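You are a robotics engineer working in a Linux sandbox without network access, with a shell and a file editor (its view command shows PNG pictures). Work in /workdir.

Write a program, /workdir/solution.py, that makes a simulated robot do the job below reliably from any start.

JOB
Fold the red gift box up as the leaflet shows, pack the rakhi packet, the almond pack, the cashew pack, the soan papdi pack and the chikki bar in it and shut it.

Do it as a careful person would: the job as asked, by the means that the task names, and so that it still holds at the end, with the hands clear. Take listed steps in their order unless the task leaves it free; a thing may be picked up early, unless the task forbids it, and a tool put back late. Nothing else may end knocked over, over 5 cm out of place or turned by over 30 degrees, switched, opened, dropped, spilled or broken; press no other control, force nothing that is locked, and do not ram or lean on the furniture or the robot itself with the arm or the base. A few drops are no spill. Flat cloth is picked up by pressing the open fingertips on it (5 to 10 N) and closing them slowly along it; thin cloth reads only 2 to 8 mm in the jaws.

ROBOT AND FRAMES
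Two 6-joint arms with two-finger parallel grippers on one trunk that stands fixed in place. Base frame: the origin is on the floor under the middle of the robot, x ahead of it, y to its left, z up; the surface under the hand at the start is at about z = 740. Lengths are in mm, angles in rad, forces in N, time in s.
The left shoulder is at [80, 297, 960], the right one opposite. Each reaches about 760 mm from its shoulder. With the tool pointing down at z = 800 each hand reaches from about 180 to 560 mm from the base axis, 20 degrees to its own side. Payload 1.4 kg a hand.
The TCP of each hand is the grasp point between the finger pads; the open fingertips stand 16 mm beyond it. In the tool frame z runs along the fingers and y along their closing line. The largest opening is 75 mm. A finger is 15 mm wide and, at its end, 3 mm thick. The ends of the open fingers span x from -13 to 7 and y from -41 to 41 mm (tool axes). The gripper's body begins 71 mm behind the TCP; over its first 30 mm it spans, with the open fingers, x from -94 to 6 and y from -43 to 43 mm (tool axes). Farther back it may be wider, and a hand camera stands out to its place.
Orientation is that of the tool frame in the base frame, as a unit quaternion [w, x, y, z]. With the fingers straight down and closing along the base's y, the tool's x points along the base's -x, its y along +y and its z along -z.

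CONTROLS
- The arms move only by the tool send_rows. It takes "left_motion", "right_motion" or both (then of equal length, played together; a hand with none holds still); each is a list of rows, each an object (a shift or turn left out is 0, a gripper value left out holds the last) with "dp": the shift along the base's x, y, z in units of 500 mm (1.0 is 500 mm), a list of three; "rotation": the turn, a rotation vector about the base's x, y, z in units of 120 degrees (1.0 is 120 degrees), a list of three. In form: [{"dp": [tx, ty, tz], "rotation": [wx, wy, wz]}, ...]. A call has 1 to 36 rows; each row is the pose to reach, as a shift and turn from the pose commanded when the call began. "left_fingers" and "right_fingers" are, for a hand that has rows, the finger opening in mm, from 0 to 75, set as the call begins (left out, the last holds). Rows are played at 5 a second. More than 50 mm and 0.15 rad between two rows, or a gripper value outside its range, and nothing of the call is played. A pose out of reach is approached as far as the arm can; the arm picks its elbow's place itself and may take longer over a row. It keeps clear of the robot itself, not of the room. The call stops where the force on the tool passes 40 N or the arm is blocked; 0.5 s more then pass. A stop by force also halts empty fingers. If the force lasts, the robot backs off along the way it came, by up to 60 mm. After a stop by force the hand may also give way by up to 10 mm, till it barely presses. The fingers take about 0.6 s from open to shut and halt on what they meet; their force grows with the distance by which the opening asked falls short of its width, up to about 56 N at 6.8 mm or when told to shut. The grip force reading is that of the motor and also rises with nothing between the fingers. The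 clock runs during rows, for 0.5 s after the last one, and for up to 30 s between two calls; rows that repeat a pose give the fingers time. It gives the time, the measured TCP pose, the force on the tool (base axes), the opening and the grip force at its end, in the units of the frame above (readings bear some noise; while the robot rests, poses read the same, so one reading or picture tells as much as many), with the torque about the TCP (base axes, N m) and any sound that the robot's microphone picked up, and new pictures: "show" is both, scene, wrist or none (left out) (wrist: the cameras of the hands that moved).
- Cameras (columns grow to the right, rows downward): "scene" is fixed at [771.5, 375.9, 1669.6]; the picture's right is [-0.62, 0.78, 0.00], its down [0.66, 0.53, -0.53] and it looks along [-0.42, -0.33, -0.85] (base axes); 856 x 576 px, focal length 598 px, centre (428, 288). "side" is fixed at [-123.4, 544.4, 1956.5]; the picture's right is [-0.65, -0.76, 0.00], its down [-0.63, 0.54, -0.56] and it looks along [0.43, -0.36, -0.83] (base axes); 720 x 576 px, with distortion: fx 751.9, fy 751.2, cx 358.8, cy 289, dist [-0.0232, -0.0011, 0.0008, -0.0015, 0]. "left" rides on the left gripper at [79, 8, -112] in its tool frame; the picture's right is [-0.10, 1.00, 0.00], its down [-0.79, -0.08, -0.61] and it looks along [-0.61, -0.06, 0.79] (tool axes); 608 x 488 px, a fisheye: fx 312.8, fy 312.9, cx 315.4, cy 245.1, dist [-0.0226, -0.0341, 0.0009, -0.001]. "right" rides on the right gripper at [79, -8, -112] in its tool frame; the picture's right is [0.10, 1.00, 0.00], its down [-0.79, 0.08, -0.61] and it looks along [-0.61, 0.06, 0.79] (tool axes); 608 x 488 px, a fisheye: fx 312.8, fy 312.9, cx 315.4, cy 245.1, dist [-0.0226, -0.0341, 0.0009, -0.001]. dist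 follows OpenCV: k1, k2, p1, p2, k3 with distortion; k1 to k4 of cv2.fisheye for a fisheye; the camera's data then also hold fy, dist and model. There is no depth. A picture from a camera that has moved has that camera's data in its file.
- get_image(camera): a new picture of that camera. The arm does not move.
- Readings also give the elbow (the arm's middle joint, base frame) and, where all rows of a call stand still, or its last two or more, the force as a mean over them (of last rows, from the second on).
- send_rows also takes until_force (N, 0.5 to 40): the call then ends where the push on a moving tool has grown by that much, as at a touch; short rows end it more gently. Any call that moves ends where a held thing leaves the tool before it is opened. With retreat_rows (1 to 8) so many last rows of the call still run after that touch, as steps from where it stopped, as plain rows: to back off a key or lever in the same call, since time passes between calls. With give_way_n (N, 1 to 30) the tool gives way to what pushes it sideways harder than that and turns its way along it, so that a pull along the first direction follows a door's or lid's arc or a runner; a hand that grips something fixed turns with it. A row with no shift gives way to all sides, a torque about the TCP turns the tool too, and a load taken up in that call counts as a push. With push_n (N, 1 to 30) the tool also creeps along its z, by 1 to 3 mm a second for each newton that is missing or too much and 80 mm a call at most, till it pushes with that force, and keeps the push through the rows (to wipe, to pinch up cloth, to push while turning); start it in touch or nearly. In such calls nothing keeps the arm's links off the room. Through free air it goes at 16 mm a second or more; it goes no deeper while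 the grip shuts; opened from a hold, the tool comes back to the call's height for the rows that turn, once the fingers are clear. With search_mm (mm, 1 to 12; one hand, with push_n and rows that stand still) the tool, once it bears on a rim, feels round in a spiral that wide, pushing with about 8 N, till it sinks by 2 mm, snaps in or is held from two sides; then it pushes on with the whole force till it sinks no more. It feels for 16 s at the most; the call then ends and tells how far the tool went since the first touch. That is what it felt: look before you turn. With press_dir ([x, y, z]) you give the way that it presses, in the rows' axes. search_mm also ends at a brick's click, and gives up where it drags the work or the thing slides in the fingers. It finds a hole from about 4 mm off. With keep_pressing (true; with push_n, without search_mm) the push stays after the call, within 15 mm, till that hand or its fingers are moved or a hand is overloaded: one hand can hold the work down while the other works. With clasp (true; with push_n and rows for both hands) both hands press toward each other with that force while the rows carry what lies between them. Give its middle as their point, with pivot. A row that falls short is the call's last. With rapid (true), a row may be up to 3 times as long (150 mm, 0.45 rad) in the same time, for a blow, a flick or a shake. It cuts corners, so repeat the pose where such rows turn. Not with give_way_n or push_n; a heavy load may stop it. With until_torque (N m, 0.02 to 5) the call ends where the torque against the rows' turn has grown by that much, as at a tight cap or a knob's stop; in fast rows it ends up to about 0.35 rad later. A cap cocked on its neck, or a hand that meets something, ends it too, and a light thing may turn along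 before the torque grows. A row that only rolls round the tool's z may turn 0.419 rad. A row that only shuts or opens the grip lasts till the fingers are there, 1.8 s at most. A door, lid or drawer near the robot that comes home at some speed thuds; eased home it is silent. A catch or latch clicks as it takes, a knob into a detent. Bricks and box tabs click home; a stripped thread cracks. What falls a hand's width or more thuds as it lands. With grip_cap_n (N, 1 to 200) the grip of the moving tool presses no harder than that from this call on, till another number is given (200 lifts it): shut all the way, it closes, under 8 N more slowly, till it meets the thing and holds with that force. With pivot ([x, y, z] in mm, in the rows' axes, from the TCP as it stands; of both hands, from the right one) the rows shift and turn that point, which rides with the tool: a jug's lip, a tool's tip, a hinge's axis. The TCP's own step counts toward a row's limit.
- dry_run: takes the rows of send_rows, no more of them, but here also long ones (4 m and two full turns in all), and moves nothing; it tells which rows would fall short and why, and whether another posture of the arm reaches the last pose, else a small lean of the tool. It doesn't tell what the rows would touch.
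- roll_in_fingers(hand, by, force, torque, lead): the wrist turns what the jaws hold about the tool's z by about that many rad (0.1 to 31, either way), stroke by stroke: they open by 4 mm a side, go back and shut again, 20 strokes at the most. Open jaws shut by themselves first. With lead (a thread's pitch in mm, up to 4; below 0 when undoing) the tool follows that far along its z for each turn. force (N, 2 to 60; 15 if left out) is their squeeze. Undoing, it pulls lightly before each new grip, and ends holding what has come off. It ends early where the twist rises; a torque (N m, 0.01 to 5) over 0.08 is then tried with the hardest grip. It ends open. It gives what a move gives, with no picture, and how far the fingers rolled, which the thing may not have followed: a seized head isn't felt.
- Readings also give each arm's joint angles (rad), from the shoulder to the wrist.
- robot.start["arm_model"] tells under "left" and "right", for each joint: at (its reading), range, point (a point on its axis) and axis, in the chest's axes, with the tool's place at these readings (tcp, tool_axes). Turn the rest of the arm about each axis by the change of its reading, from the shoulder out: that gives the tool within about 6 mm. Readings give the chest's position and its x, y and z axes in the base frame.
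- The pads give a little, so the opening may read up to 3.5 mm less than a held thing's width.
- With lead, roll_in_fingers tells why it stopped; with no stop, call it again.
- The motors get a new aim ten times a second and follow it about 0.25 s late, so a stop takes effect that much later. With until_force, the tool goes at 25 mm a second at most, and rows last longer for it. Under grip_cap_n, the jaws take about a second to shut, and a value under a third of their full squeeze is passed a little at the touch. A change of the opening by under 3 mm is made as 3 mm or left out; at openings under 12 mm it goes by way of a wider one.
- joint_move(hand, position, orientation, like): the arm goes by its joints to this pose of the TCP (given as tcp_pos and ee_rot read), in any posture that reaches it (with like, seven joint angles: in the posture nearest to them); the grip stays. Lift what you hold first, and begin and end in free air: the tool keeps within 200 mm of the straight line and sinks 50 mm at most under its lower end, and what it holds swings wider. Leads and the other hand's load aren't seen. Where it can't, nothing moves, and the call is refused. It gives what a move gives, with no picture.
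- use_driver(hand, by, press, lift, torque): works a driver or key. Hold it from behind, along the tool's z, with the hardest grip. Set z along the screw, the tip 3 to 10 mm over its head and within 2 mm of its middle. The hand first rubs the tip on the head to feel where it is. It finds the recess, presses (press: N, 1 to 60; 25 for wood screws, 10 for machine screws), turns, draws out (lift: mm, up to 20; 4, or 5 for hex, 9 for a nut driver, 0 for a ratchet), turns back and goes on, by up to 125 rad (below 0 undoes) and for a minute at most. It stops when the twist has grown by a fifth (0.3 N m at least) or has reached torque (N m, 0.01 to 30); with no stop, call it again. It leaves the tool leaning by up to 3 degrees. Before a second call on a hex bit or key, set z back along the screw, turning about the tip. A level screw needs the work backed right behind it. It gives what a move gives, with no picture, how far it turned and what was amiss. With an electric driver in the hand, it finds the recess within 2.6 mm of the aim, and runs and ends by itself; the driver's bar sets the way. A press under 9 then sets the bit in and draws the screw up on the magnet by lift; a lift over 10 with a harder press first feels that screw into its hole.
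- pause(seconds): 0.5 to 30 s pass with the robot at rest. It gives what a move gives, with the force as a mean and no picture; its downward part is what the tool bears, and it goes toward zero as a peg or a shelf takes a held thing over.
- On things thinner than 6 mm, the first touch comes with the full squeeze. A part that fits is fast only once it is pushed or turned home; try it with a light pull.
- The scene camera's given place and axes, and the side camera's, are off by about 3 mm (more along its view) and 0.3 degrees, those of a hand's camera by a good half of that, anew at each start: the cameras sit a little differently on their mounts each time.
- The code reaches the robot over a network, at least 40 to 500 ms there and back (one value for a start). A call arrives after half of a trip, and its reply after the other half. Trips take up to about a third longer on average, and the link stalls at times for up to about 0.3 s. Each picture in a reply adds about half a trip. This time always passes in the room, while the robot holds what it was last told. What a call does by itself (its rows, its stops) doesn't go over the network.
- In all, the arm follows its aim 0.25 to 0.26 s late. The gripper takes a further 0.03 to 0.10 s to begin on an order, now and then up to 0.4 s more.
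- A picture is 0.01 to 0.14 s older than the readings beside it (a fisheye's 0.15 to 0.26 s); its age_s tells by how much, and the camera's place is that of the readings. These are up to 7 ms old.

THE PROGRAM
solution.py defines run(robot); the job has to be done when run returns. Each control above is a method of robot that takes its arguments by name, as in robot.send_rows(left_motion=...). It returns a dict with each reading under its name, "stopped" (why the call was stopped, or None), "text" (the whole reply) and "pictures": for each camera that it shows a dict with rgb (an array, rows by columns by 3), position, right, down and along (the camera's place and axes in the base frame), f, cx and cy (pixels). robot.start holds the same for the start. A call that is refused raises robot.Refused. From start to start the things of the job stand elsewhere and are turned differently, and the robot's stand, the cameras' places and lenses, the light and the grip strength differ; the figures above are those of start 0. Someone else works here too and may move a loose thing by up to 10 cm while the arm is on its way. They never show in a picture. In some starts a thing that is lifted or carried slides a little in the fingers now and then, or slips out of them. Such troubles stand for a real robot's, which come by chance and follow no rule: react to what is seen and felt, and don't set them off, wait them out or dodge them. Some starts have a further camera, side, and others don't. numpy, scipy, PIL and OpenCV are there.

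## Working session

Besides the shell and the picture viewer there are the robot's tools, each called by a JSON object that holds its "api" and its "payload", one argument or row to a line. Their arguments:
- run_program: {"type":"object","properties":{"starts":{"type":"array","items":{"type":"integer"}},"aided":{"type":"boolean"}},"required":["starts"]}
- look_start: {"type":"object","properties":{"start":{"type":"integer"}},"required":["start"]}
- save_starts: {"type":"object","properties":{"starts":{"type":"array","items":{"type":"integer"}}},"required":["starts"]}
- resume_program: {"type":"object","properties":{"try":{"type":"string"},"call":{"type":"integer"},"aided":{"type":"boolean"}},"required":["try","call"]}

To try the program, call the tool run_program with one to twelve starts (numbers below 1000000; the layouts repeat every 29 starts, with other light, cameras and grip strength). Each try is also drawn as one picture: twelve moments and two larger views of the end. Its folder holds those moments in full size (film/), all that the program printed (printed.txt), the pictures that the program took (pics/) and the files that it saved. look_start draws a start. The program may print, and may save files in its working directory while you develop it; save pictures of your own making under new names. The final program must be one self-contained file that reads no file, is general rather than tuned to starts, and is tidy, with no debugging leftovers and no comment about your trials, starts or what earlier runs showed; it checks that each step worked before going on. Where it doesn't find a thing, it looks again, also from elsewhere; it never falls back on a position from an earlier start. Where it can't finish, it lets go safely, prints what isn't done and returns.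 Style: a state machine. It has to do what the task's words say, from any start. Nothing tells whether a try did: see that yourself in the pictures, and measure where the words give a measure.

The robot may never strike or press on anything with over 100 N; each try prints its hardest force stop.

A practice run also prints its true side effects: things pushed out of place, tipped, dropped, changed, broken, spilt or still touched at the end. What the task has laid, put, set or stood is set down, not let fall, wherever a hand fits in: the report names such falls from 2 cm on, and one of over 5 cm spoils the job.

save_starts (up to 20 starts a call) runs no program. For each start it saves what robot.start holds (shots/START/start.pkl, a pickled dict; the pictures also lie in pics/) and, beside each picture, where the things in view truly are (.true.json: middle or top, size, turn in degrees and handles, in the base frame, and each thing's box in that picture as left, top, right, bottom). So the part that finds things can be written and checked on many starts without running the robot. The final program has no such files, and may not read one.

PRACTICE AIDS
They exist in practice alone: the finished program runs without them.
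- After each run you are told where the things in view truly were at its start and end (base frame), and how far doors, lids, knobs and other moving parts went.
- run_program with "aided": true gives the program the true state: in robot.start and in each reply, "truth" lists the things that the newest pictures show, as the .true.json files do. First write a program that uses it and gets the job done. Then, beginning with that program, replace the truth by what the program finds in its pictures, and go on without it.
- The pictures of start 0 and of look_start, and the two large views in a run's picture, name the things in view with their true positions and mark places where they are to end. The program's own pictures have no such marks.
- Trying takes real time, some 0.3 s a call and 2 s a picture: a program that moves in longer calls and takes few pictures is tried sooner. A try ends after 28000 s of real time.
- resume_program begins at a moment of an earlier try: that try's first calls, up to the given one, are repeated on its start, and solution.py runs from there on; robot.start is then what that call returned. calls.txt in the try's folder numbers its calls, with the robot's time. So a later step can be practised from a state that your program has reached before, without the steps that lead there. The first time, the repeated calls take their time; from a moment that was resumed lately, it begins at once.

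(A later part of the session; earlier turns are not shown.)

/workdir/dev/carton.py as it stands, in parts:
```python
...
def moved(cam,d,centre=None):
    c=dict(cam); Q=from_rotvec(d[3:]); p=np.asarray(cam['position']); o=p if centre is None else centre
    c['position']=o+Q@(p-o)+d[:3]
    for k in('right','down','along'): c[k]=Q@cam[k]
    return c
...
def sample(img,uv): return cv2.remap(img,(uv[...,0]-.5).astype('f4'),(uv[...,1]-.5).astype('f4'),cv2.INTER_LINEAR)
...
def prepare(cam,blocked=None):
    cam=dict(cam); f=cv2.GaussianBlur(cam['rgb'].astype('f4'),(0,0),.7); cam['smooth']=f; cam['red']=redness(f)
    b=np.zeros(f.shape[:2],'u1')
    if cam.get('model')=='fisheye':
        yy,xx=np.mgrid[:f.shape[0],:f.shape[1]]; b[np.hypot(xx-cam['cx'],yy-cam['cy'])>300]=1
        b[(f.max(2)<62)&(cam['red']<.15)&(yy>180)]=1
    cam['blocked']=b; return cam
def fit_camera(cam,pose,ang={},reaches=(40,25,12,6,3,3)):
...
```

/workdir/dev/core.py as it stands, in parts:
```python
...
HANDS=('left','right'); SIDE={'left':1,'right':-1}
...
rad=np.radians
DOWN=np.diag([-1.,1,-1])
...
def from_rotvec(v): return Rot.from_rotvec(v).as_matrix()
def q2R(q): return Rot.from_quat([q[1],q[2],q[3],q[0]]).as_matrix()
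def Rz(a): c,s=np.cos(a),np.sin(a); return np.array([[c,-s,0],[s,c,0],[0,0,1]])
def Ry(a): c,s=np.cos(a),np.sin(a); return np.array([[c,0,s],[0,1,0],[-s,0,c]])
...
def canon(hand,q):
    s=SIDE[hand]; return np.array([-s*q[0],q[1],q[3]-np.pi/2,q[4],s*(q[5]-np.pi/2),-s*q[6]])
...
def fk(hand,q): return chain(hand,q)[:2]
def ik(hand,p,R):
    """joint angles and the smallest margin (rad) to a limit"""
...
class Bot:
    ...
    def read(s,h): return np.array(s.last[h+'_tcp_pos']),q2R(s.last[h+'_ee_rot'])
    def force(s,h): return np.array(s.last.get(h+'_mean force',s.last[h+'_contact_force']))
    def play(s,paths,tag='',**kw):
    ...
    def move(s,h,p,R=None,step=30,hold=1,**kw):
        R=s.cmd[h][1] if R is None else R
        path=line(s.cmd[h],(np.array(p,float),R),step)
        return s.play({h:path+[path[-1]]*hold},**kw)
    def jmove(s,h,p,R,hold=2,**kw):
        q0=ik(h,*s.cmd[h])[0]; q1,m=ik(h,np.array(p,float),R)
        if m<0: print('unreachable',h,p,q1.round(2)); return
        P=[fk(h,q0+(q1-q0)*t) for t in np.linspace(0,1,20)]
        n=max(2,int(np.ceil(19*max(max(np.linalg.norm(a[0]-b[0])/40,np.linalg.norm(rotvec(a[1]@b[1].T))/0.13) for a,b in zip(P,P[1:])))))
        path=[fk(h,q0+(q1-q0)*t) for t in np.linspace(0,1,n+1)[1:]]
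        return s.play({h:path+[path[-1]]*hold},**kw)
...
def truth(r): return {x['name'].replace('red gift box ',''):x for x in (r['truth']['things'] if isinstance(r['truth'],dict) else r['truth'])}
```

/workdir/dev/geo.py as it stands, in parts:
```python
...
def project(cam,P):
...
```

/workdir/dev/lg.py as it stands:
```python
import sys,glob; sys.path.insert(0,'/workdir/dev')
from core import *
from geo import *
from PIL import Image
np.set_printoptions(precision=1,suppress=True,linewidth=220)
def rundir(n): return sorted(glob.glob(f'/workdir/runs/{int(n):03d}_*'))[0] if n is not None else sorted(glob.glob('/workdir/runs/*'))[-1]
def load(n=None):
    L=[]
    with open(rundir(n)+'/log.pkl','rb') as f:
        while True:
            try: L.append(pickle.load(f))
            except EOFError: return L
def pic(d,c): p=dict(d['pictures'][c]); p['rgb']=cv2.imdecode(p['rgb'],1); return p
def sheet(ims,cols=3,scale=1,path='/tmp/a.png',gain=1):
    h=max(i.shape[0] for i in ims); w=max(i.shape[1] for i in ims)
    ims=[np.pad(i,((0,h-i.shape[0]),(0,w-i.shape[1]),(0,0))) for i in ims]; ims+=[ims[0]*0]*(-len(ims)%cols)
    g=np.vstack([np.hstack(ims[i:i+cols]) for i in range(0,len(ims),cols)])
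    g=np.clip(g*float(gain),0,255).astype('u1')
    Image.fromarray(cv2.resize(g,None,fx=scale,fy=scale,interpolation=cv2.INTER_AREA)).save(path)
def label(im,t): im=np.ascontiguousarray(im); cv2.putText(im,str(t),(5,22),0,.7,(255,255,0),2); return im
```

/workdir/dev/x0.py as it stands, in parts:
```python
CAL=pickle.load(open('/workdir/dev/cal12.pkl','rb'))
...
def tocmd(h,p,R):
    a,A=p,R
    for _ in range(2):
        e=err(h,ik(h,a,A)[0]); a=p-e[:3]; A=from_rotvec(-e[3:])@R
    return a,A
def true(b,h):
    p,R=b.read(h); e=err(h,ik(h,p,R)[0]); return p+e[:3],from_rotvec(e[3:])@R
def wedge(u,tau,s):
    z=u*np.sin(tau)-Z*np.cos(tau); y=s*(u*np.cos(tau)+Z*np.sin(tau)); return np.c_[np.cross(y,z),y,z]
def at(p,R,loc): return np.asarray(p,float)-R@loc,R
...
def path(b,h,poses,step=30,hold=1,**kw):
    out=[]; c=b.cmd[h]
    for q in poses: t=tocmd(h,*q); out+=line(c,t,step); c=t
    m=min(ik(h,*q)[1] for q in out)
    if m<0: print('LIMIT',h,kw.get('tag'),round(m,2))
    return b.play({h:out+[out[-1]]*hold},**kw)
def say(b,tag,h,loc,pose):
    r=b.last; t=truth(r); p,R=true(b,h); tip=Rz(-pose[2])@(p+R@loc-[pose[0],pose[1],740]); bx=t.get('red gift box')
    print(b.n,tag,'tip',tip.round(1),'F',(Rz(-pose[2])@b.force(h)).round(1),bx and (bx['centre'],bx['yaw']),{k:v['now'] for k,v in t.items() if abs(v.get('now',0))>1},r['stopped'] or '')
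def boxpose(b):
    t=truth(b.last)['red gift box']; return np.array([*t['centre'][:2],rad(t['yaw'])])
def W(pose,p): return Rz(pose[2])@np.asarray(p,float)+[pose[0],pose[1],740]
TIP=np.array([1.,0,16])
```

{"api": "run_program", "payload": {
  "starts": [12],
  "aided": true
}}

```text
start 12: the program ran to its end; ended at 78 s after 31 calls; force stops 2, the hardest at 49 N; side effects: none; picture: runs/007_start12/film.png
truly, at the start (base frame, mm): red gift box middle [408.0, 62.0, 742.0], turned -170.0 degrees; rakhi packet middle [321.0, 450.0, 748.0], turned -17.0 degrees; red gift box inside top [408.0, 61.0, 743.0], turned -170.0 degrees; almond pack middle [437.0, 437.0, 750.0], turned -163.0 degrees; cashew pack middle [535.0, 453.0, 750.0], turned -93.0 degrees; soan papdi pack middle [339.0, 312.0, 750.0], turned -61.0 degrees; chikki bar middle [442.0, -360.0, 748.0], turned -114.0 degrees; red gift box inner wall middle [377.0, 232.0, 742.0], turned to 0.0 degrees (shut 90.0, open 0.0); red gift box right lid wing middle [333.0, -180.0, 742.0], turned to 0.0 degrees (shut 90.0, open 0.0); red gift box lid flap middle [466.0, -257.0, 742.0], turned to -0.0 degrees (shut 90.0, open 0.0); red gift box wall top middle [382.0, 203.0, 742.0], turned to -0.0 degrees (shut 90.0, open 0.0); red gift box front wall middle [387.0, 174.0, 742.0], turned to -0.0 degrees (shut 90.0, open 0.0); red gift box right front ear middle [262.0, 150.0, 742.0], turned to -0.0 degrees (shut 90.0, open 0.0); red gift box lid middle [448.0, -155.0, 741.0], turned to 0.1 degrees (shut 90.0, open 0.0); red gift box left front ear middle [513.0, 196.0, 742.0], turned to -0.0 degrees (shut 90.0, open 0.0); red gift box right back ear middle [302.0, -72.0, 742.0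], turned to -0.0 degrees (shut 90.0, open 0.0)
truly, at the end (base frame, mm): red gift box middle [408.0, 61.0, 742.0], turned -170.0 degrees; rakhi packet middle [321.0, 450.0, 748.0], turned -17.0 degrees; red gift box inside top [409.0, 60.0, 743.0], turned -170.0 degrees; almond pack middle [437.0, 437.0, 750.0], turned -163.0 degrees; cashew pack middle [535.0, 453.0, 750.0], turned -93.0 degrees; soan papdi pack middle [339.0, 312.0, 750.0], turned -61.0 degrees; chikki bar middle [406.0, -347.0, 748.0], turned -114.0 degrees; red gift box lid middle [449.0, -156.0, 741.0], turned to 0.0 degrees (shut 90.0, open 0.0); red gift box lid flap middle [468.0, -258.0, 742.0], turned to 0.2 degrees (shut 90.0, open 0.0); red gift box back wall middle [429.0, -50.0, 742.0], turned to -0.0 degrees (shut 90.0, open 0.0); red gift box right lid wing middle [334.0, -181.0, 742.0], turned to 0.0 degrees (shut 90.0, open 0.0); red gift box left lid wing middle [565.0, -138.0, 742.0], turned to 0.0 degrees (shut 90.0, open 0.0); red gift box right back ear middle [303.0, -73.0, 742.0], turned to -0.0 degrees (shut 90.0, open 0.0); red gift box left back ear middle [555.0, -26.0, 742.0], turned to -0.0 degrees (shut 90.0, open 0.0); red gift box right side middle [282.0, 38.0, 742.0], turned to -0.0 degrees (shut 90.0, open 0.0); red gift box left side middle [534.0, 85.0, 742.0], turned to -0.0 degrees (shut 90.0, open 0.0)
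truly, parts that move: red gift box inner wall turns from 90 (shut) to 0 (open) degrees: 0 at the start, 0 to 0 on the way, 0 at the end; red gift box right lid wing turns from 90 (shut) to 0 (open) degrees: 0 at the start, 0 to 0 on the way, 0 at the end; red gift box lid flap turns from 90 (shut) to 0 (open) degrees: -0 at the start, -0 to 0.2 on the way, 0.2 at the end; red gift box wall top turns from 90 (shut) to 0 (open) degrees: -0 at the start, -0 to -0 on the way, -0 at the end; red gift box front wall turns from 90 (shut) to 0 (open) degrees: -0 at the start, -0 to -0 on the way, -0 at the end; red gift box right front ear turns from 90 (shut) to 0 (open) degrees: -0 at the start, -0 to -0 on the way, -0 at the end; red gift box lid turns from 90 (shut) to 0 (open) degrees: 0.1 at the start, 0 to 0.1 on the way, 0 at the end; red gift box left front ear turns from 90 (shut) to 0 (open) degrees: -0 at the start, -0 to -0 on the way, -0 at the end
408.0, 61.0, 742.0], -170.0) {} 
13 arc 90 tip [ 98.6 246.5  29.4] F [ 1.3 -0.5 -0.1] ([408.0, 61.0, 742.0], -170.0) {} 
14 arc 110 tip [ 87.1 246.2  28.3] F [ 1.8 -0.   1. ] ([408.0, 61.0, 742.0], -170.0) {} 
15 off tip [148.7 246.3  43.4] F [-1.7 -0.1 -1.4] ([408.0, 61.0, 742.0], -170.0) {} 
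15 wait tip [148.9 246.3  43.3] F [-1.4 -0.2 -1.2] ([408.0, 61.0, 742.0], -170.0) {} 
s 1
unreachable right [ 452.90024604 -298.03684445  843.63084392] [-0.29  1.28 -0.83  1.75  0.92 -0.73]
LIMIT right None -0.12
17  right hand out of reach, approached as far as the arm can: row 21 (row 21: joint 4 at its end (1 is at the shoulder); short by 8.0 mm and 0.087 rad)
17 above tip [ 13.4 349.3  22.1] F [ 4.6 -5.3  2.4] ([408.0, 61.0, 742.0], -170.0) {} 
LIMIT right None -0.09
18  right hand out of reach, approached as far as the arm can: row 5 (row 5: joint 4 at its end (1 is at the shoulder); short by 4.0 mm and 0.017 rad)
18 down tip [ 12.2 348.   19. ] F [ 2.2 -4.7  2.5] ([408.0, 61.0, 742.0], -170.0) {} 
LIMIT right None -0.04
19  right hand out of reach, approached as far as the arm can: row 9 (row 9: joint 4 at its end (1 is at the shoulder); short by 4.0 mm and 0.017 rad)
19 slide 4 tip [ 12.6 342.    3.7] F [ 2.7 -6.7  6. ] ([408.0, 61.0, 742.0], -170.0) {} 
20 slide -4 tip [ 12.6 342.1   3.3] F [-2.1 -6.4  5.9] ([408.0, 61.0, 742.0], -170.0) {} 
21 slide -12 tip [ 19.4 331.6   5.3] F [-6.2 -2.2  7.9] ([408.0, 61.0, 742.0], -170.0) {} 
22 slide -20 tip [ 23.9 325.8   6.2] F [-7.1 -0.6  8.7] ([408.0, 61.0, 742.0], -170.0) {} 
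23 arc 20 tip [ 26.  325.1   7.5] F [-5.6 -3.2  4.9] ([408.0, 61.0, 742.0], -170.0) {} 
24 arc 45 tip [ 35.6 320.8   8.9] F [-6.2 -0.7  1.8] ([408.0, 61.0, 742.0], -170.0) {} 
25 arc 70 tip [ 40.4 317.8   9. ] F [-4.8  0.3  0.5] ([408.0, 61.0, 742.0], -170.0) {} 
26 arc 90 tip [ 42.6 316.2   9. ] F [-0.6 -1.1  0.3] ([408.0, 61.0, 742.0], -170.0) {} 
27 arc 110 tip [ 42.1 314.3   8.1] F [-3.4  2.3  0.2] ([408.0, 61.0, 742.0], -170.0) {} 
LIMIT right None -0.16
28  right hand out of reach, approached as far as the arm can: row 7 (row 7: joint 4 at its end (1 is at the shoulder); short by 8.0 mm and 0.0 rad)
28 off tip [ 42.1 325.7  17.4] F [ 1.9 -8.6  0.4] ([408.0, 61.0, 742.0], -170.0) {} 
28 wait tip [ 41.8 325.7  17.3] F [ 3.1 -8.1  0.8] ([408.0, 61.0, 742.0], -170.0) {} 
LIMIT right None -0.31
29  right hand out of reach, approached as far as the arm can: row 1 (row 1: joint 4 at its end (1 is at the shoulder); short by 10.0 mm and 0.0 rad)
```

```bash
cd /workdir; cat $(ls -d runs/* | tail -1)/printed.txt | sed 's/(\[408.0, 62.0, 74..0\], -170.0)//'
```

```text
2 hold tip [ -3.  204.3   4.6] F [ 1.5 -2.9  3.5]  {} 
s -1
4 above tip [156.  243.7  10.2] F [-0.8  0.7  2. ]  {} 
5 down tip [157.6 245.   -3. ] F [2.8 0.3 6.5]  {} 
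6 slide 4 tip [156.7 246.9  -3.5] F [14.  -3.  14.2]  {} 
7 slide -4 tip [156.4 247.4  -3.8] F [22.8 -4.9 24.4]  {} 
8 slide -12 tip [157.  246.3  -2.9] F [ 1.1 -0.1  1.8] ([408.0, 61.0, 742.0], -170.0) {} stopped in row 3 (right hand): the force on the tool passed its limit at 48 N (the readings are from after the stop); the commanded pose is now the measured one
9 slide -20 tip [157.  246.3  -2.9] F [ 0.6 -0.9  1.4] ([408.0, 61.0, 742.0], -170.0) {} stopped in row 8 (right hand): the force on the tool passed its limit at 49 N (the readings are from after the stop); the commanded pose is now the measured one
10 arc 20 tip [127.2 246.9   8. ] F [ 0.2 -0.7 -1.8] ([408.0, 61.0, 742.0], -170.0) {} 
11 arc 45 tip [120.5 246.8  18.2] F [ 0.  -0.8 -2.6] ([408.0, 61.0, 742.0], -170.0) {} 
12 arc 70 tip [108.6 246.8  25.5] F [ 1.  -0.5 -1. ] ([408.0, 61.0, 742.0], -170.0) {} 
13 arc 90 tip [ 98.6 246.5  29.4] F [ 1.3 -0.5 -0.1] ([408.0, 61.0, 742.0], -170.0) {} 
14 arc 110 tip [ 87.1 246.2  28.3] F [ 1.8 -0.   1. ] ([408.0, 61.0, 742.0], -170.0) {} 
15 off tip [148.7 246.3  43.4] F [-1.7 -0.1 -1.4] ([408.0, 61.0, 742.0], -170.0) {} 
15 wait tip [148.9 246.3  43.3] F [-1.4 -0.2 -1.2] ([408.0, 61.0, 742.0], -170.0) {} 
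s 1
unreachable right [ 452.90024604 -298.03684445  843.63084392] [-0.29  1.28 -0.83  1.75  0.92 -0.73]
LIMIT right None -0.12
17  right hand out of reach, approached as far as the arm can: row 21 (row 21: joint 4 at its end (1 is at the shoulder); short by 8.0 mm and 0.087 rad)
17 above tip [ 13.4 349.3  22.1] F [ 4.6 -5.3  2.4] ([408.0, 61.0, 742.0], -170.0) {} 
LIMIT right None -0.09
18  right hand out of reach, approached as far as the arm can: row 5 (row 5: joint 4 at its end (1 is at the shoulder); short by 4.0 mm and 0.017 rad)
18 down tip [ 12.2 348.   19. ] F [ 2.2 -4.7  2.5] ([408.0, 61.0, 742.0], -170.0) {} 
LIMIT right None -0.04
19  right hand out of reach, approached as far as the arm can: row 9 (row 9: joint 4 at its end (1 is at the shoulder); short by 4.0 mm and 0.017 rad)
19 slide 4 tip [ 12.6 342.    3.7] F [ 2.7 -6.7  6. ] ([408.0, 61.0, 742.0], -170.0) {} 
20 slide -4 tip [ 12.6 342.1   3.3] F [-2.1 -6.4  5.9] ([408.0, 61.0, 742.0], -170.0) {} 
21 slide -12 tip [ 19.4 331.6   5.3] F [-6.2 -2.2  7.9] ([408.0, 61.0, 742.0], -170.0) {} 
22 slide -20 tip [ 23.9 325.8   6.2] F [-7.1 -0.6  8.7] ([408.0, 61.0, 742.0], -170.0) {} 
23 arc 20 tip [ 26.  325.1   7.5] F [-5.6 -3.2  4.9] ([408.0, 61.0, 742.0], -170.0) {} 
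24 arc 45 tip [ 35.6 320.8   8.9] F [-6.2 -0.7  1.8] ([408.0, 61.0, 742.0], -170.0) {} 
25 arc 70 tip [ 40.4 317.8   9. ] F [-4.8  0.3  0.5] ([408.0, 61.0, 742.0], -170.0) {} 
26 arc 90 tip [ 42.6 316.2   9. ] F [-0.6 -1.1  0.3] ([408.0, 61.0, 742.0], -170.0) {} 
27 arc 110 tip [ 42.1 314.3   8.1] F [-3.4  2.3  0.2] ([408.0, 61.0, 742.0], -170.0) {} 
LIMIT right None -0.16
28  right hand out of reach, approached as far as the arm can: row 7 (row 7: joint 4 at its end (1 is at the shoulder); short by 8.0 mm and 0.0 rad)
28 off tip [ 42.1 325.7  17.4] F [ 1.9 -8.6  0.4] ([408.0, 61.0, 742.0], -170.0) {} 
28 wait tip [ 41.8 325.7  17.3] F [ 3.1 -8.1  0.8] ([408.0, 61.0, 742.0], -170.0) {} 
LIMIT right None -0.31
29  right hand out of reach, approached as far as the arm can: row 1 (row 1: joint 4 at its end (1 is at the shoulder); short by 10.0 mm and 0.0 rad)
```

```bash
cd /workdir/dev; cat > a7.py <<'E'
from lg import *
from carton import *
ims=[]; M={h:[] for h in HANDS}
for s in range(29):
    d=pickle.load(open(f'../shots/{s}/start.pkl','rb'))
    for h in HANDS:
        cam=d['pictures'][h]; p=np.array(d[h+'_tcp_pos']); R=q2R(d[h+'_ee_rot'])
        M[h].append(np.r_[R.T@(cam['position']-p),R.T@cam['right'],R.T@cam['down'],R.T@cam['along'],cam['f'],cam['cx'],cam['cy'],cam['dist']])
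        if s in(0,3,8,12,17) and h=='right':
            im=cv2.resize(cam['rgb'][180:290,190:440],None,fx=3.2,fy=3.2,interpolation=cv2.INTER_CUBIC); im=np.clip(255*(im/255.)**.6,0,255).astype('u1')
            for sy in(1,-1):
                for q,c in(((7,37.5,16),(0,255,0)),((-5,37.5,16),(0,255,255)),((7,40.5,16),(255,255,0)),((7,37.5,-20),(0,255,0))):
                    u=(project(cam,p+R@(np.array(q)*[1,sy,1]))[0]-[190,180])*3.2; cv2.circle(im,tuple(u.astype(int)),2,c,-1)
            ims.append(label(im,s))
np.set_printoptions(precision=4)
for h in HANDS: print(np.mean(M[h],0),np.std(M[h],0),sep='\n')
sheet(ims[:4],2)
E
python3 a7.py
```

```text
[  79.0352    7.4747 -112.295    -0.0979    0.9952    0.0001   -0.7871   -0.0774   -0.6119   -0.609    -0.06      0.7909  312.8     315.4     245.1      -0.0226   -0.0341    0.0009   -0.001 ]
[1.1597 0.9533 0.1835 0.001  0.0001 0.0013 0.0007 0.001  0.0009 0.0009 0.0013 0.0007 0.     0.     0.     0.     0.     0.     0.    ]
[  78.9053   -7.6356 -112.9327    0.0973    0.9953   -0.       -0.787     0.0769   -0.6121   -0.6092    0.0595    0.7908  312.8     315.4     245.1      -0.0226   -0.0341    0.0009   -0.001 ]
[0.6654 0.5871 0.1621 0.0012 0.0001 0.0011 0.0008 0.0011 0.001  0.001  0.0013 0.0007 0.     0.     0.     0.     0.     0.     0.    ]
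```

View /tmp/a.png

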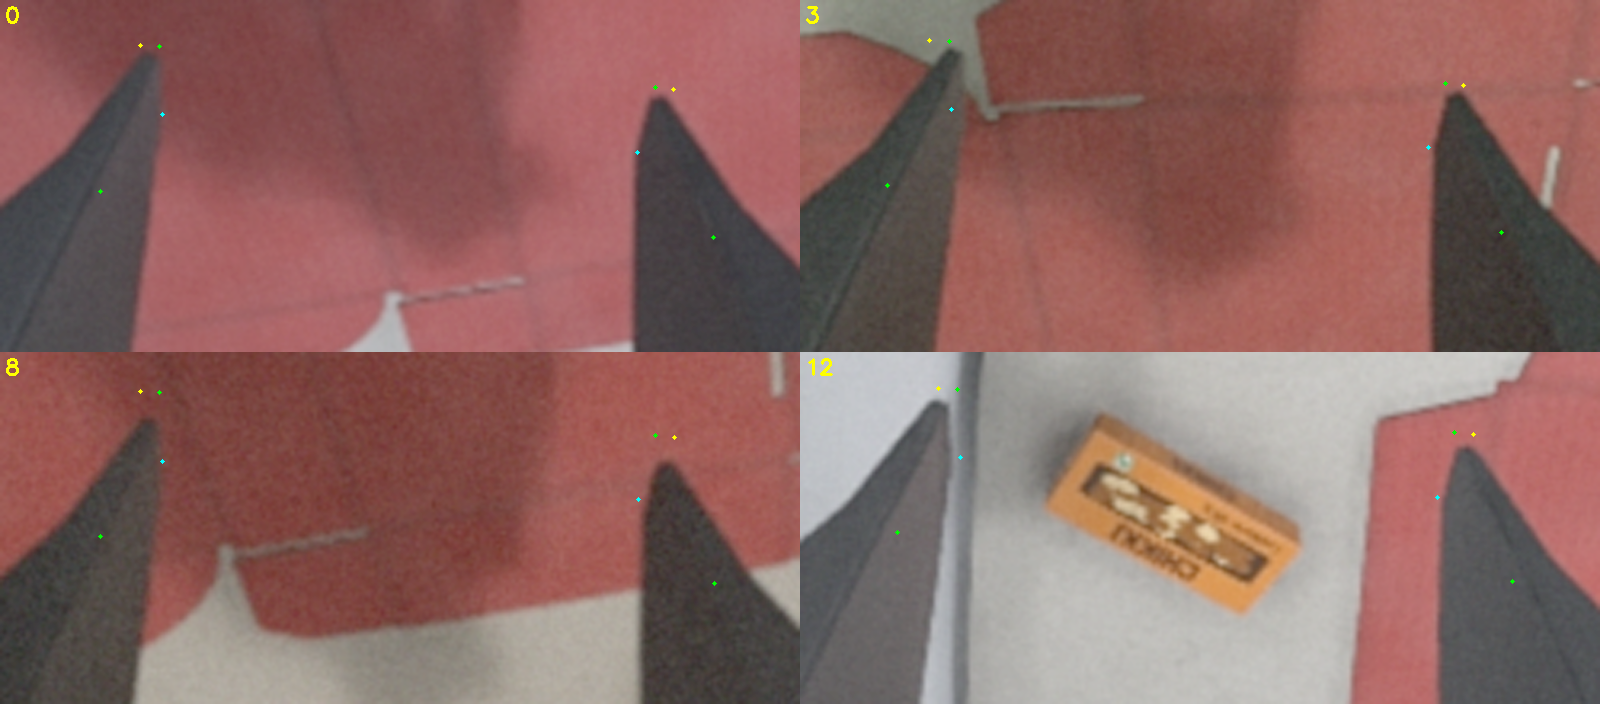

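```bash
cd /workdir/dev; cat > build.sh <<'E'
#!/bin/bash
cd /workdir; cat "${@/#/dev/}" | grep -v '#DEV' > solution.py; python3 -m py_compile solution.py && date
E
cat >> x0.py <<'E'
def look(b,h,pose,ang={}):
    """offset of the seen hand from the modelled one"""
    cam=prepare(b.last['pictures'][h]); e,sd,res,_=fit_camera(cam,pose,ang); p0,R0=b.read(h)
    p=cam['position']+e[:3]+from_rotvec(e[3:])@(p0-cam['position'])-R0@CAL[h][12:15]
    return p-true(b,h)[0]
def brief(b,tag,h,loc,pose,part):
    r=b.last; t=truth(r); p,R=true(b,h); tip=Rz(-pose[2])@(p+R@loc-[pose[0],pose[1],740])
    print(b.n,tag,tip.round(1),'F',(Rz(-pose[2])@b.force(h)).round(),'A',t.get(part,{}).get('now'),t['red gift box']['centre'][:2],'STOP' if r['stopped'] else '')
E
cat > e4.py <<'E'
def trial(b,pose,h,hinge,d,L,tau,part,push,angs,pre=2):
    B=Rz(pose[2]); d=np.array([*d,0.]); hinge=np.array([*hinge,0.]); u=-B@d
    s=max((1,-1),key=lambda s:ik(h,*at(W(pose,hinge+d*L),wedge(u,tau,s),TIP))[1]); R=wedge(u,tau,s); loc=np.array([1,-37.5*s,16])
    off=np.zeros(3); P=lambda x,z,R=R:at(W(pose,hinge+d*x+Z*z)-off,R,loc)
    print('TAU',round(np.degrees(tau)),'push',push)
    b.jmove(h,*tocmd(h,*P(L+5,40)),right_fingers=75)
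    path(b,h,[P(L+5,9)],step=8,hold=2,show='wrist'); off=look(b,h,pose); print('off',off.round(1))
    p,Rr=true(b,h); e=P(L+5,9)[0]-p; e[2]=0
    b.move(h,b.cmd[h][0]+e,hold=1)
    b.move(h,b.cmd[h][0]-25*Z,step=2,hold=0,until_force=3); brief(b,'touch',h,loc,pose,part)
    w=75-2*(5+push)/np.cos(tau); loc=np.array([1,-w/2*s,16])
    b.move(h,b.cmd[h][0]-Z*(pre+(75-w)/2*np.sin(tau)),step=(pre+(75-w)/2*np.sin(tau))/2+.01,hold=4,right_fingers=w,show='wrist'); brief(b,'close',h,loc,pose,part)
    c0=b.cmd[h][0]+Z*pre; prev=0
    for a in angs:
        ps=[(c0+B@(d*(L-2)*(np.cos(t)-1)+Z*(L-2)*np.sin(t)),b.cmd[h][1]) for t in rad(np.arange(prev+3,a+1,3))]; prev=a
        b.play({h:ps+ps[-1:]}); brief(b,f'arc {a}',h,loc,pose,part)
    b.move(h,b.cmd[h][0]+B@d*50+Z*10,step=10,hold=2,show='wrist'); brief(b,'off',h,loc,pose,part)
    a=truth(b.last)[part]['now']
    if a>5:
        b.last=b.robot.pause(seconds=10); brief(b,'wait',h,loc,pose,part)
    return a
def run(robot):
    b=Bot(robot); pose=boxpose(b); B=Rz(pose[2])
    RL=Rz(rad(-50))@Ry(rad(-30))@DOWN
    b.jmove('left',*tocmd('left',*at(W(pose,(-20,170,40)),RL,TIP)),left_fingers=0)
    path(b,'left',[at(W(pose,(-20,170,-22)),RL,TIP)],step=8,hold=3); say(b,'hold','left',TIP,pose)
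    for tau,push in((45,5),(25,4),(8,4),(8,8)):
        if trial(b,pose,'right',(97.2,240),(1,0),45,rad(tau),'right lid wing',push,(12,30,60))>5: break
E
./build.sh core.py geo.py carton.py x0.py e4.py
```

```text
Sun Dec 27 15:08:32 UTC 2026
```

{"api": "run_program", "payload": {
  "starts": [12],
  "aided": true
}}

```text
start 12: the program ran to its end; ended at 84 s after 38 calls; force stops 0; side effects: none; picture: runs/008_start12/film.png
truly, at the start (base frame, mm): red gift box middle [408.0, 62.0, 742.0], turned -170.0 degrees; rakhi packet middle [321.0, 450.0, 748.0], turned -17.0 degrees; red gift box inside top [408.0, 61.0, 743.0], turned -170.0 degrees; almond pack middle [437.0, 437.0, 750.0], turned -163.0 degrees; cashew pack middle [535.0, 453.0, 750.0], turned -93.0 degrees; soan papdi pack middle [339.0, 312.0, 750.0], turned -61.0 degrees; chikki bar middle [442.0, -360.0, 748.0], turned -114.0 degrees; red gift box inner wall middle [377.0, 232.0, 742.0], turned to 0.0 degrees (shut 90.0, open 0.0); red gift box right lid wing middle [333.0, -180.0, 742.0], turned to 0.0 degrees (shut 90.0, open 0.0); red gift box lid flap middle [466.0, -257.0, 742.0], turned to -0.0 degrees (shut 90.0, open 0.0); red gift box wall top middle [382.0, 203.0, 742.0], turned to -0.0 degrees (shut 90.0, open 0.0); red gift box front wall middle [387.0, 174.0, 742.0], turned to -0.0 degrees (shut 90.0, open 0.0); red gift box right front ear middle [262.0, 150.0, 742.0], turned to -0.0 degrees (shut 90.0, open 0.0); red gift box lid middle [448.0, -155.0, 741.0], turned to 0.1 degrees (shut 90.0, open 0.0); red gift box left front ear middle [513.0, 196.0, 742.0], turned to -0.0 degrees (shut 90.0, open 0.0); red gift box right back ear middle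 [302.0, -72.0, 742.0], turned to -0.0 degrees (shut 90.0, open 0.0)
truly, at the end (base frame, mm): red gift box middle [414.0, 61.0, 742.0], turned -168.0 degrees; rakhi packet middle [321.0, 450.0, 748.0], turned -17.0 degrees; red gift box inside top [414.0, 59.0, 743.0], turned -168.0 degrees; almond pack middle [437.0, 437.0, 750.0], turned -163.0 degrees; cashew pack middle [535.0, 453.0, 750.0], turned -93.0 degrees; soan papdi pack middle [339.0, 312.0, 750.0], turned -61.0 degrees; chikki bar middle [442.0, -360.0, 748.0], turned -114.0 degrees; red gift box back wall middle [437.0, -50.0, 742.0], turned to -0.0 degrees (shut 90.0, open 0.0); red gift box lid middle [460.0, -156.0, 741.0], turned to 0.0 degrees (shut 90.0, open 0.0); red gift box right lid wing middle [345.0, -183.0, 741.0], turned to -0.0 degrees (shut 90.0, open 0.0); red gift box left lid wing middle [575.0, -135.0, 742.0], turned to 0.0 degrees (shut 90.0, open 0.0); red gift box left back ear middle [562.0, -23.0, 742.0], turned to 0.0 degrees (shut 90.0, open 0.0); red gift box right back ear middle [312.0, -76.0, 742.0], turned to -0.0 degrees (shut 90.0, open 0.0); red gift box lid flap middle [481.0, -257.0, 742.0], turned to 0.1 degrees (shut 90.0, open 0.0); red gift box left side middle [539.0, 87.0, 742.0], turned to 0.0 degrees (shut 90.0, open 0.0); red gift box right side middle [288.0, 34.0, 742.0], turned to 0.0 degrees (shut 90.0, open 0.0)
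truly, parts that move: red gift box inner wall turns from 90 (shut) to 0 (open) degrees: 0 at the start, 0 to 0 on the way, 0 at the end; red gift box right lid wing turns from 90 (shut) to 0 (open) degrees: 0 at the start, -0.1 to 0.1 on the way, -0 at the end; red gift box lid flap turns from 90 (shut) to 0 (open) degrees: -0 at the start, -0 to 0.1 on the way, 0.1 at the end; red gift box wall top turns from 90 (shut) to 0 (open) degrees: -0 at the start, -0 to -0 on the way, -0 at the end; red gift box front wall turns from 90 (shut) to 0 (open) degrees: -0 at the start, -0 to -0 on the way, -0 at the end; red gift box right front ear turns from 90 (shut) to 0 (open) degrees: -0 at the start, -0 to -0 on the way, -0 at the end; red gift box lid turns from 90 (shut) to 0 (open) degrees: 0.1 at the start, 0 to 0.1 on the way, 0 at the end; red gift box left front ear turns from 90 (shut) to 0 (open) degrees: -0 at the start, -0 to -0 on the way, -0 at the end
2 hold tip [-26.  177.7   3.8] F [ 2.2 -3.3  6.1] ([411.0, 59.0, 742.0], -169.0) {} 
TAU 45 push 5
off [-1.6  3.8  1. ]
6 touch [147.  243.8   8.4] F [-0. -1. -0.] A 0.1 [411.0, 59.0] STOP
7 close [136.9 244.2   8.6] F [ 0. -1.  2.] A 0.1 [411.0, 59.0] 
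8 arc 12 [136.8 244.9  17.7] F [-0. -1. -3.] A 0.1 [411.0, 59.0] 
9 arc 30 [134.9 244.5  28.6] F [ 0. -2. -2.] A 0.1 [411.0, 59.0] 
10 arc 60 [119.1 244.5  43.7] F [ 0. -0. -2.] A 0.1 [411.0, 59.0] 
11 off [162.7 243.3  56.3] F [-2.  0. -1.] A 0.1 [411.0, 59.0] 
TAU 25 push 4
off [-3.1  4.5  1.6]
15 touch [143.9 244.8  -3.6] F [ 0. -1.  1.] A 0.1 [411.0, 59.0] STOP
16 close [135.2 244.6  -1.5] F [ 2. -0.  6.] A -0.1 [411.0, 59.0] 
17 arc 12 [138.4 246.1   2.2] F [-1. -0. -2.] A -0.0 [411.0, 59.0] 
18 arc 30 [134.9 246.4  15.1] F [ 0. -0. -1.] A -0.0 [411.0, 59.0] 
19 arc 60 [119.9 246.1  30.2] F [ 0. -0. -1.] A -0.0 [411.0, 59.0] 
20 off [163.1 244.8  42.3] F [-2. -1. -1.] A -0.0 [411.0, 59.0] 
TAU 8 push 4
off [-4.4  4.6  0.9]
24 touch [144.3 246.   -4.3] F [-0. -0. -0.] A -0.0 [411.0, 59.0] STOP
25 close [136.3 245.6  -4. ] F [ 0. -0.  1.] A 0.0 [412.0, 60.0] 
26 arc 12 [139.  246.7   1. ] F [-1. -1. -1.] A 0.0 [412.0, 60.0] 
27 arc 30 [136.4 247.1  12.8] F [ 0.  0. -2.] A 0.0 [412.0, 60.0] 
28 arc 60 [119.7 246.8  29.3] F [ 0. -1. -1.] A 0.0 [412.0, 60.0] 
29 off [165.7 246.8  40.2] F [-2.  0. -1.] A 0.0 [412.0, 60.0] 
TAU 8 push 8
off [-7.3  4.5  0.4]
33 touch [140.6 246.1  -4.3] F [-1. -1.  1.] A 0.0 [412.0, 60.0] STOP
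34 close [130.5 246.7  -4.2] F [ 0. -0.  1.] A -0.0 [414.0, 61.0] 
35 arc 12 [133.  247.3   0.5] F [-1.  0. -1.] A -0.0 [414.0, 61.0] 
36 arc 30 [127.3 246.   12.9] F [-0. -1. -1.] A -0.0 [414.0, 61.0] 
37 arc 60 [111.8 246.5  29.5] F [ 1. -1. -0.] A -0.0 [414.0, 61.0] 
38 off [159.5 246.8  40. ] F [-2. -0. -0.] A -0.0 [414.0, 61.0]
```

```bash
cd /workdir/dev; cat > a8.py <<'E'
from lg import *
from carton import *
from scipy.optimize import least_squares
np.set_printoptions(precision=2)
C=[]
for s in range(29):
    d=pickle.load(open(f'../shots/{s}/start.pkl','rb'))
    for h in HANDS:
        cam=prepare(d['pictures'][h]); p,R=fk(h,canon(h,d[h+'_joint angles'])); p=np.array(d[h+'_tcp_pos'])
        cam['position']=R.T@(cam['position']-p)
        for k in('right','down','along'): cam[k]=R.T@cam[k]
        C.append((h,cam,d[h+'_gripper_width']))
ZO=np.array([14,0,-12,-25,-50.]); ZI=np.array([13,0,-15,-30.])
g0=np.r_[2.5,4.5,7,11,21, -7,-20,-35,-51, 6,-5]
def pts(g,w):
    P=[];T=[]
    lines=[np.c_[np.full(5,g[9]),w/2+g[:5],ZO],np.c_[g[5:9],np.full(4,w/2),ZI],np.array([[g[9]-2,w/2,16],[g[10]+2,w/2,16]]),np.array([[g[9],w/2+.6,16],[g[9],w/2+1.4,16]])]
    for l,m in zip(lines,(4,5,3,2)):
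        for a,b in zip(l,l[1:]):
            for t in(np.arange(m)+.5)/m:
                for s in(1,-1): P.append((a+(b-a)*t)*[1,s,1]); T.append((b-a)*[1,s,1]/np.linalg.norm(b-a))
    return np.array(P),np.array(T)
def detect(cam,P,T,reach):
    uv=project(cam,P); t=project(cam,P+T)-uv; n=np.c_[t[:,1],-t[:,0]]; n/=np.linalg.norm(n,axis=1)[:,None]
    s=np.arange(-reach,reach+.01,.25); col=sample(cam['smooth'],uv[:,None]+n[:,None]*s[None,:,None])
    g=np.linalg.norm(col[:,4:]-col[:,:-4],axis=2); g=cv2.GaussianBlur(g,(5,1),1); j=g.argmax(1)
    return uv+n*s[2:-2][j][:,None],n,(g.max(1)>5)&(j>0)&(j<g.shape[1]-1)
E=np.zeros((len(C),6)); sig=np.r_[2,2,2,.003,.003,.003]; g=g0.copy()
for reach in(9,7,5,4,3,3):
    obs=[]
    for i,(h,cam,w) in enumerate(C):
        P,T=pts(g,w); t,n,ok=detect(moved(cam,E[i]),P,T,reach)
        f=lambda e:np.r_[2*((project(moved(cam,e),P)-t)*n).sum(1)[ok]]
        for _ in range(4):
            r=f(E[i]); J=np.array([(f(E[i]+e*sig*.01)-r)/.01 for e in np.eye(6)]).T; wt=1/(1+(r/(reach/3))**2)
            E[i]-=np.linalg.solve((J.T*wt)@J+np.eye(6),(J.T*wt)@r+E[i]/sig)*sig
        obs.append((t,n,ok))
    for h in HANDS:
        m=np.array([c[0]==h for c in C]); mean=E[m].mean(0); E[m]-=mean*.7
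    def rg(g): return np.concatenate([((project(moved(cam,e),pts(g,w)[0])-t)*n).sum(1)[ok] for (h,cam,w),e,(t,n,ok) in zip(C,E,obs)])
    g=least_squares(rg,g,loss='cauchy',f_scale=.7,max_nfev=4).x; print(reach,g,np.median(abs(rg(g))).round(2))
for h in HANDS:
    m=np.array([c[0]==h for c in C]); A=np.array([c[1]['position'] for c in C])[m]; print(h,E[m].mean(0),E[m].std(0),'rep',A.mean(0),A.std(0),'true',(A+E[m][:,:3]).std(0))
print(E[24:26])
E
python3 a8.py
```

```text
9 [  2.5   4.5   7.   11.   21.   -7.  -20.  -35.  -51.    6.   -5. ] 1.27
7 [  2.5   4.5   7.   11.   21.   -7.  -20.  -35.  -51.    6.   -5. ] 1.28
5 [  2.5   4.5   7.   11.   21.   -7.  -20.  -35.  -51.    6.   -5. ] 1.22
4 [  2.5   4.5   7.   11.   21.   -7.  -20.  -35.  -51.    6.   -5. ] 1.06
3 [  2.5   4.5   7.   11.   21.   -7.  -20.  -35.  -51.    6.   -5. ] 0.84
3 [  2.5   4.5   7.   11.   21.   -7.  -20.  -35.  -51.    6.   -5. ] 0.82
left [-0.47 -0.01  0.27 -0.    0.    0.  ] [1.47 1.41 1.9  0.   0.   0.  ] rep [  79.07    7.45 -112.27] [1.18 0.95 0.18] true [1.31 1.1  1.89]
right [-0.34  0.06  0.29  0.    0.   -0.  ] [1.33 1.18 1.72 0.   0.   0.  ] rep [  78.87   -7.65 -112.95] [0.62 0.54 0.16] true [1.14 1.12 1.74]
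[[-0.84 -0.75  0.98  0.    0.   -0.  ]
 [-1.56  0.42  3.21 -0.    0.    0.  ]]
```

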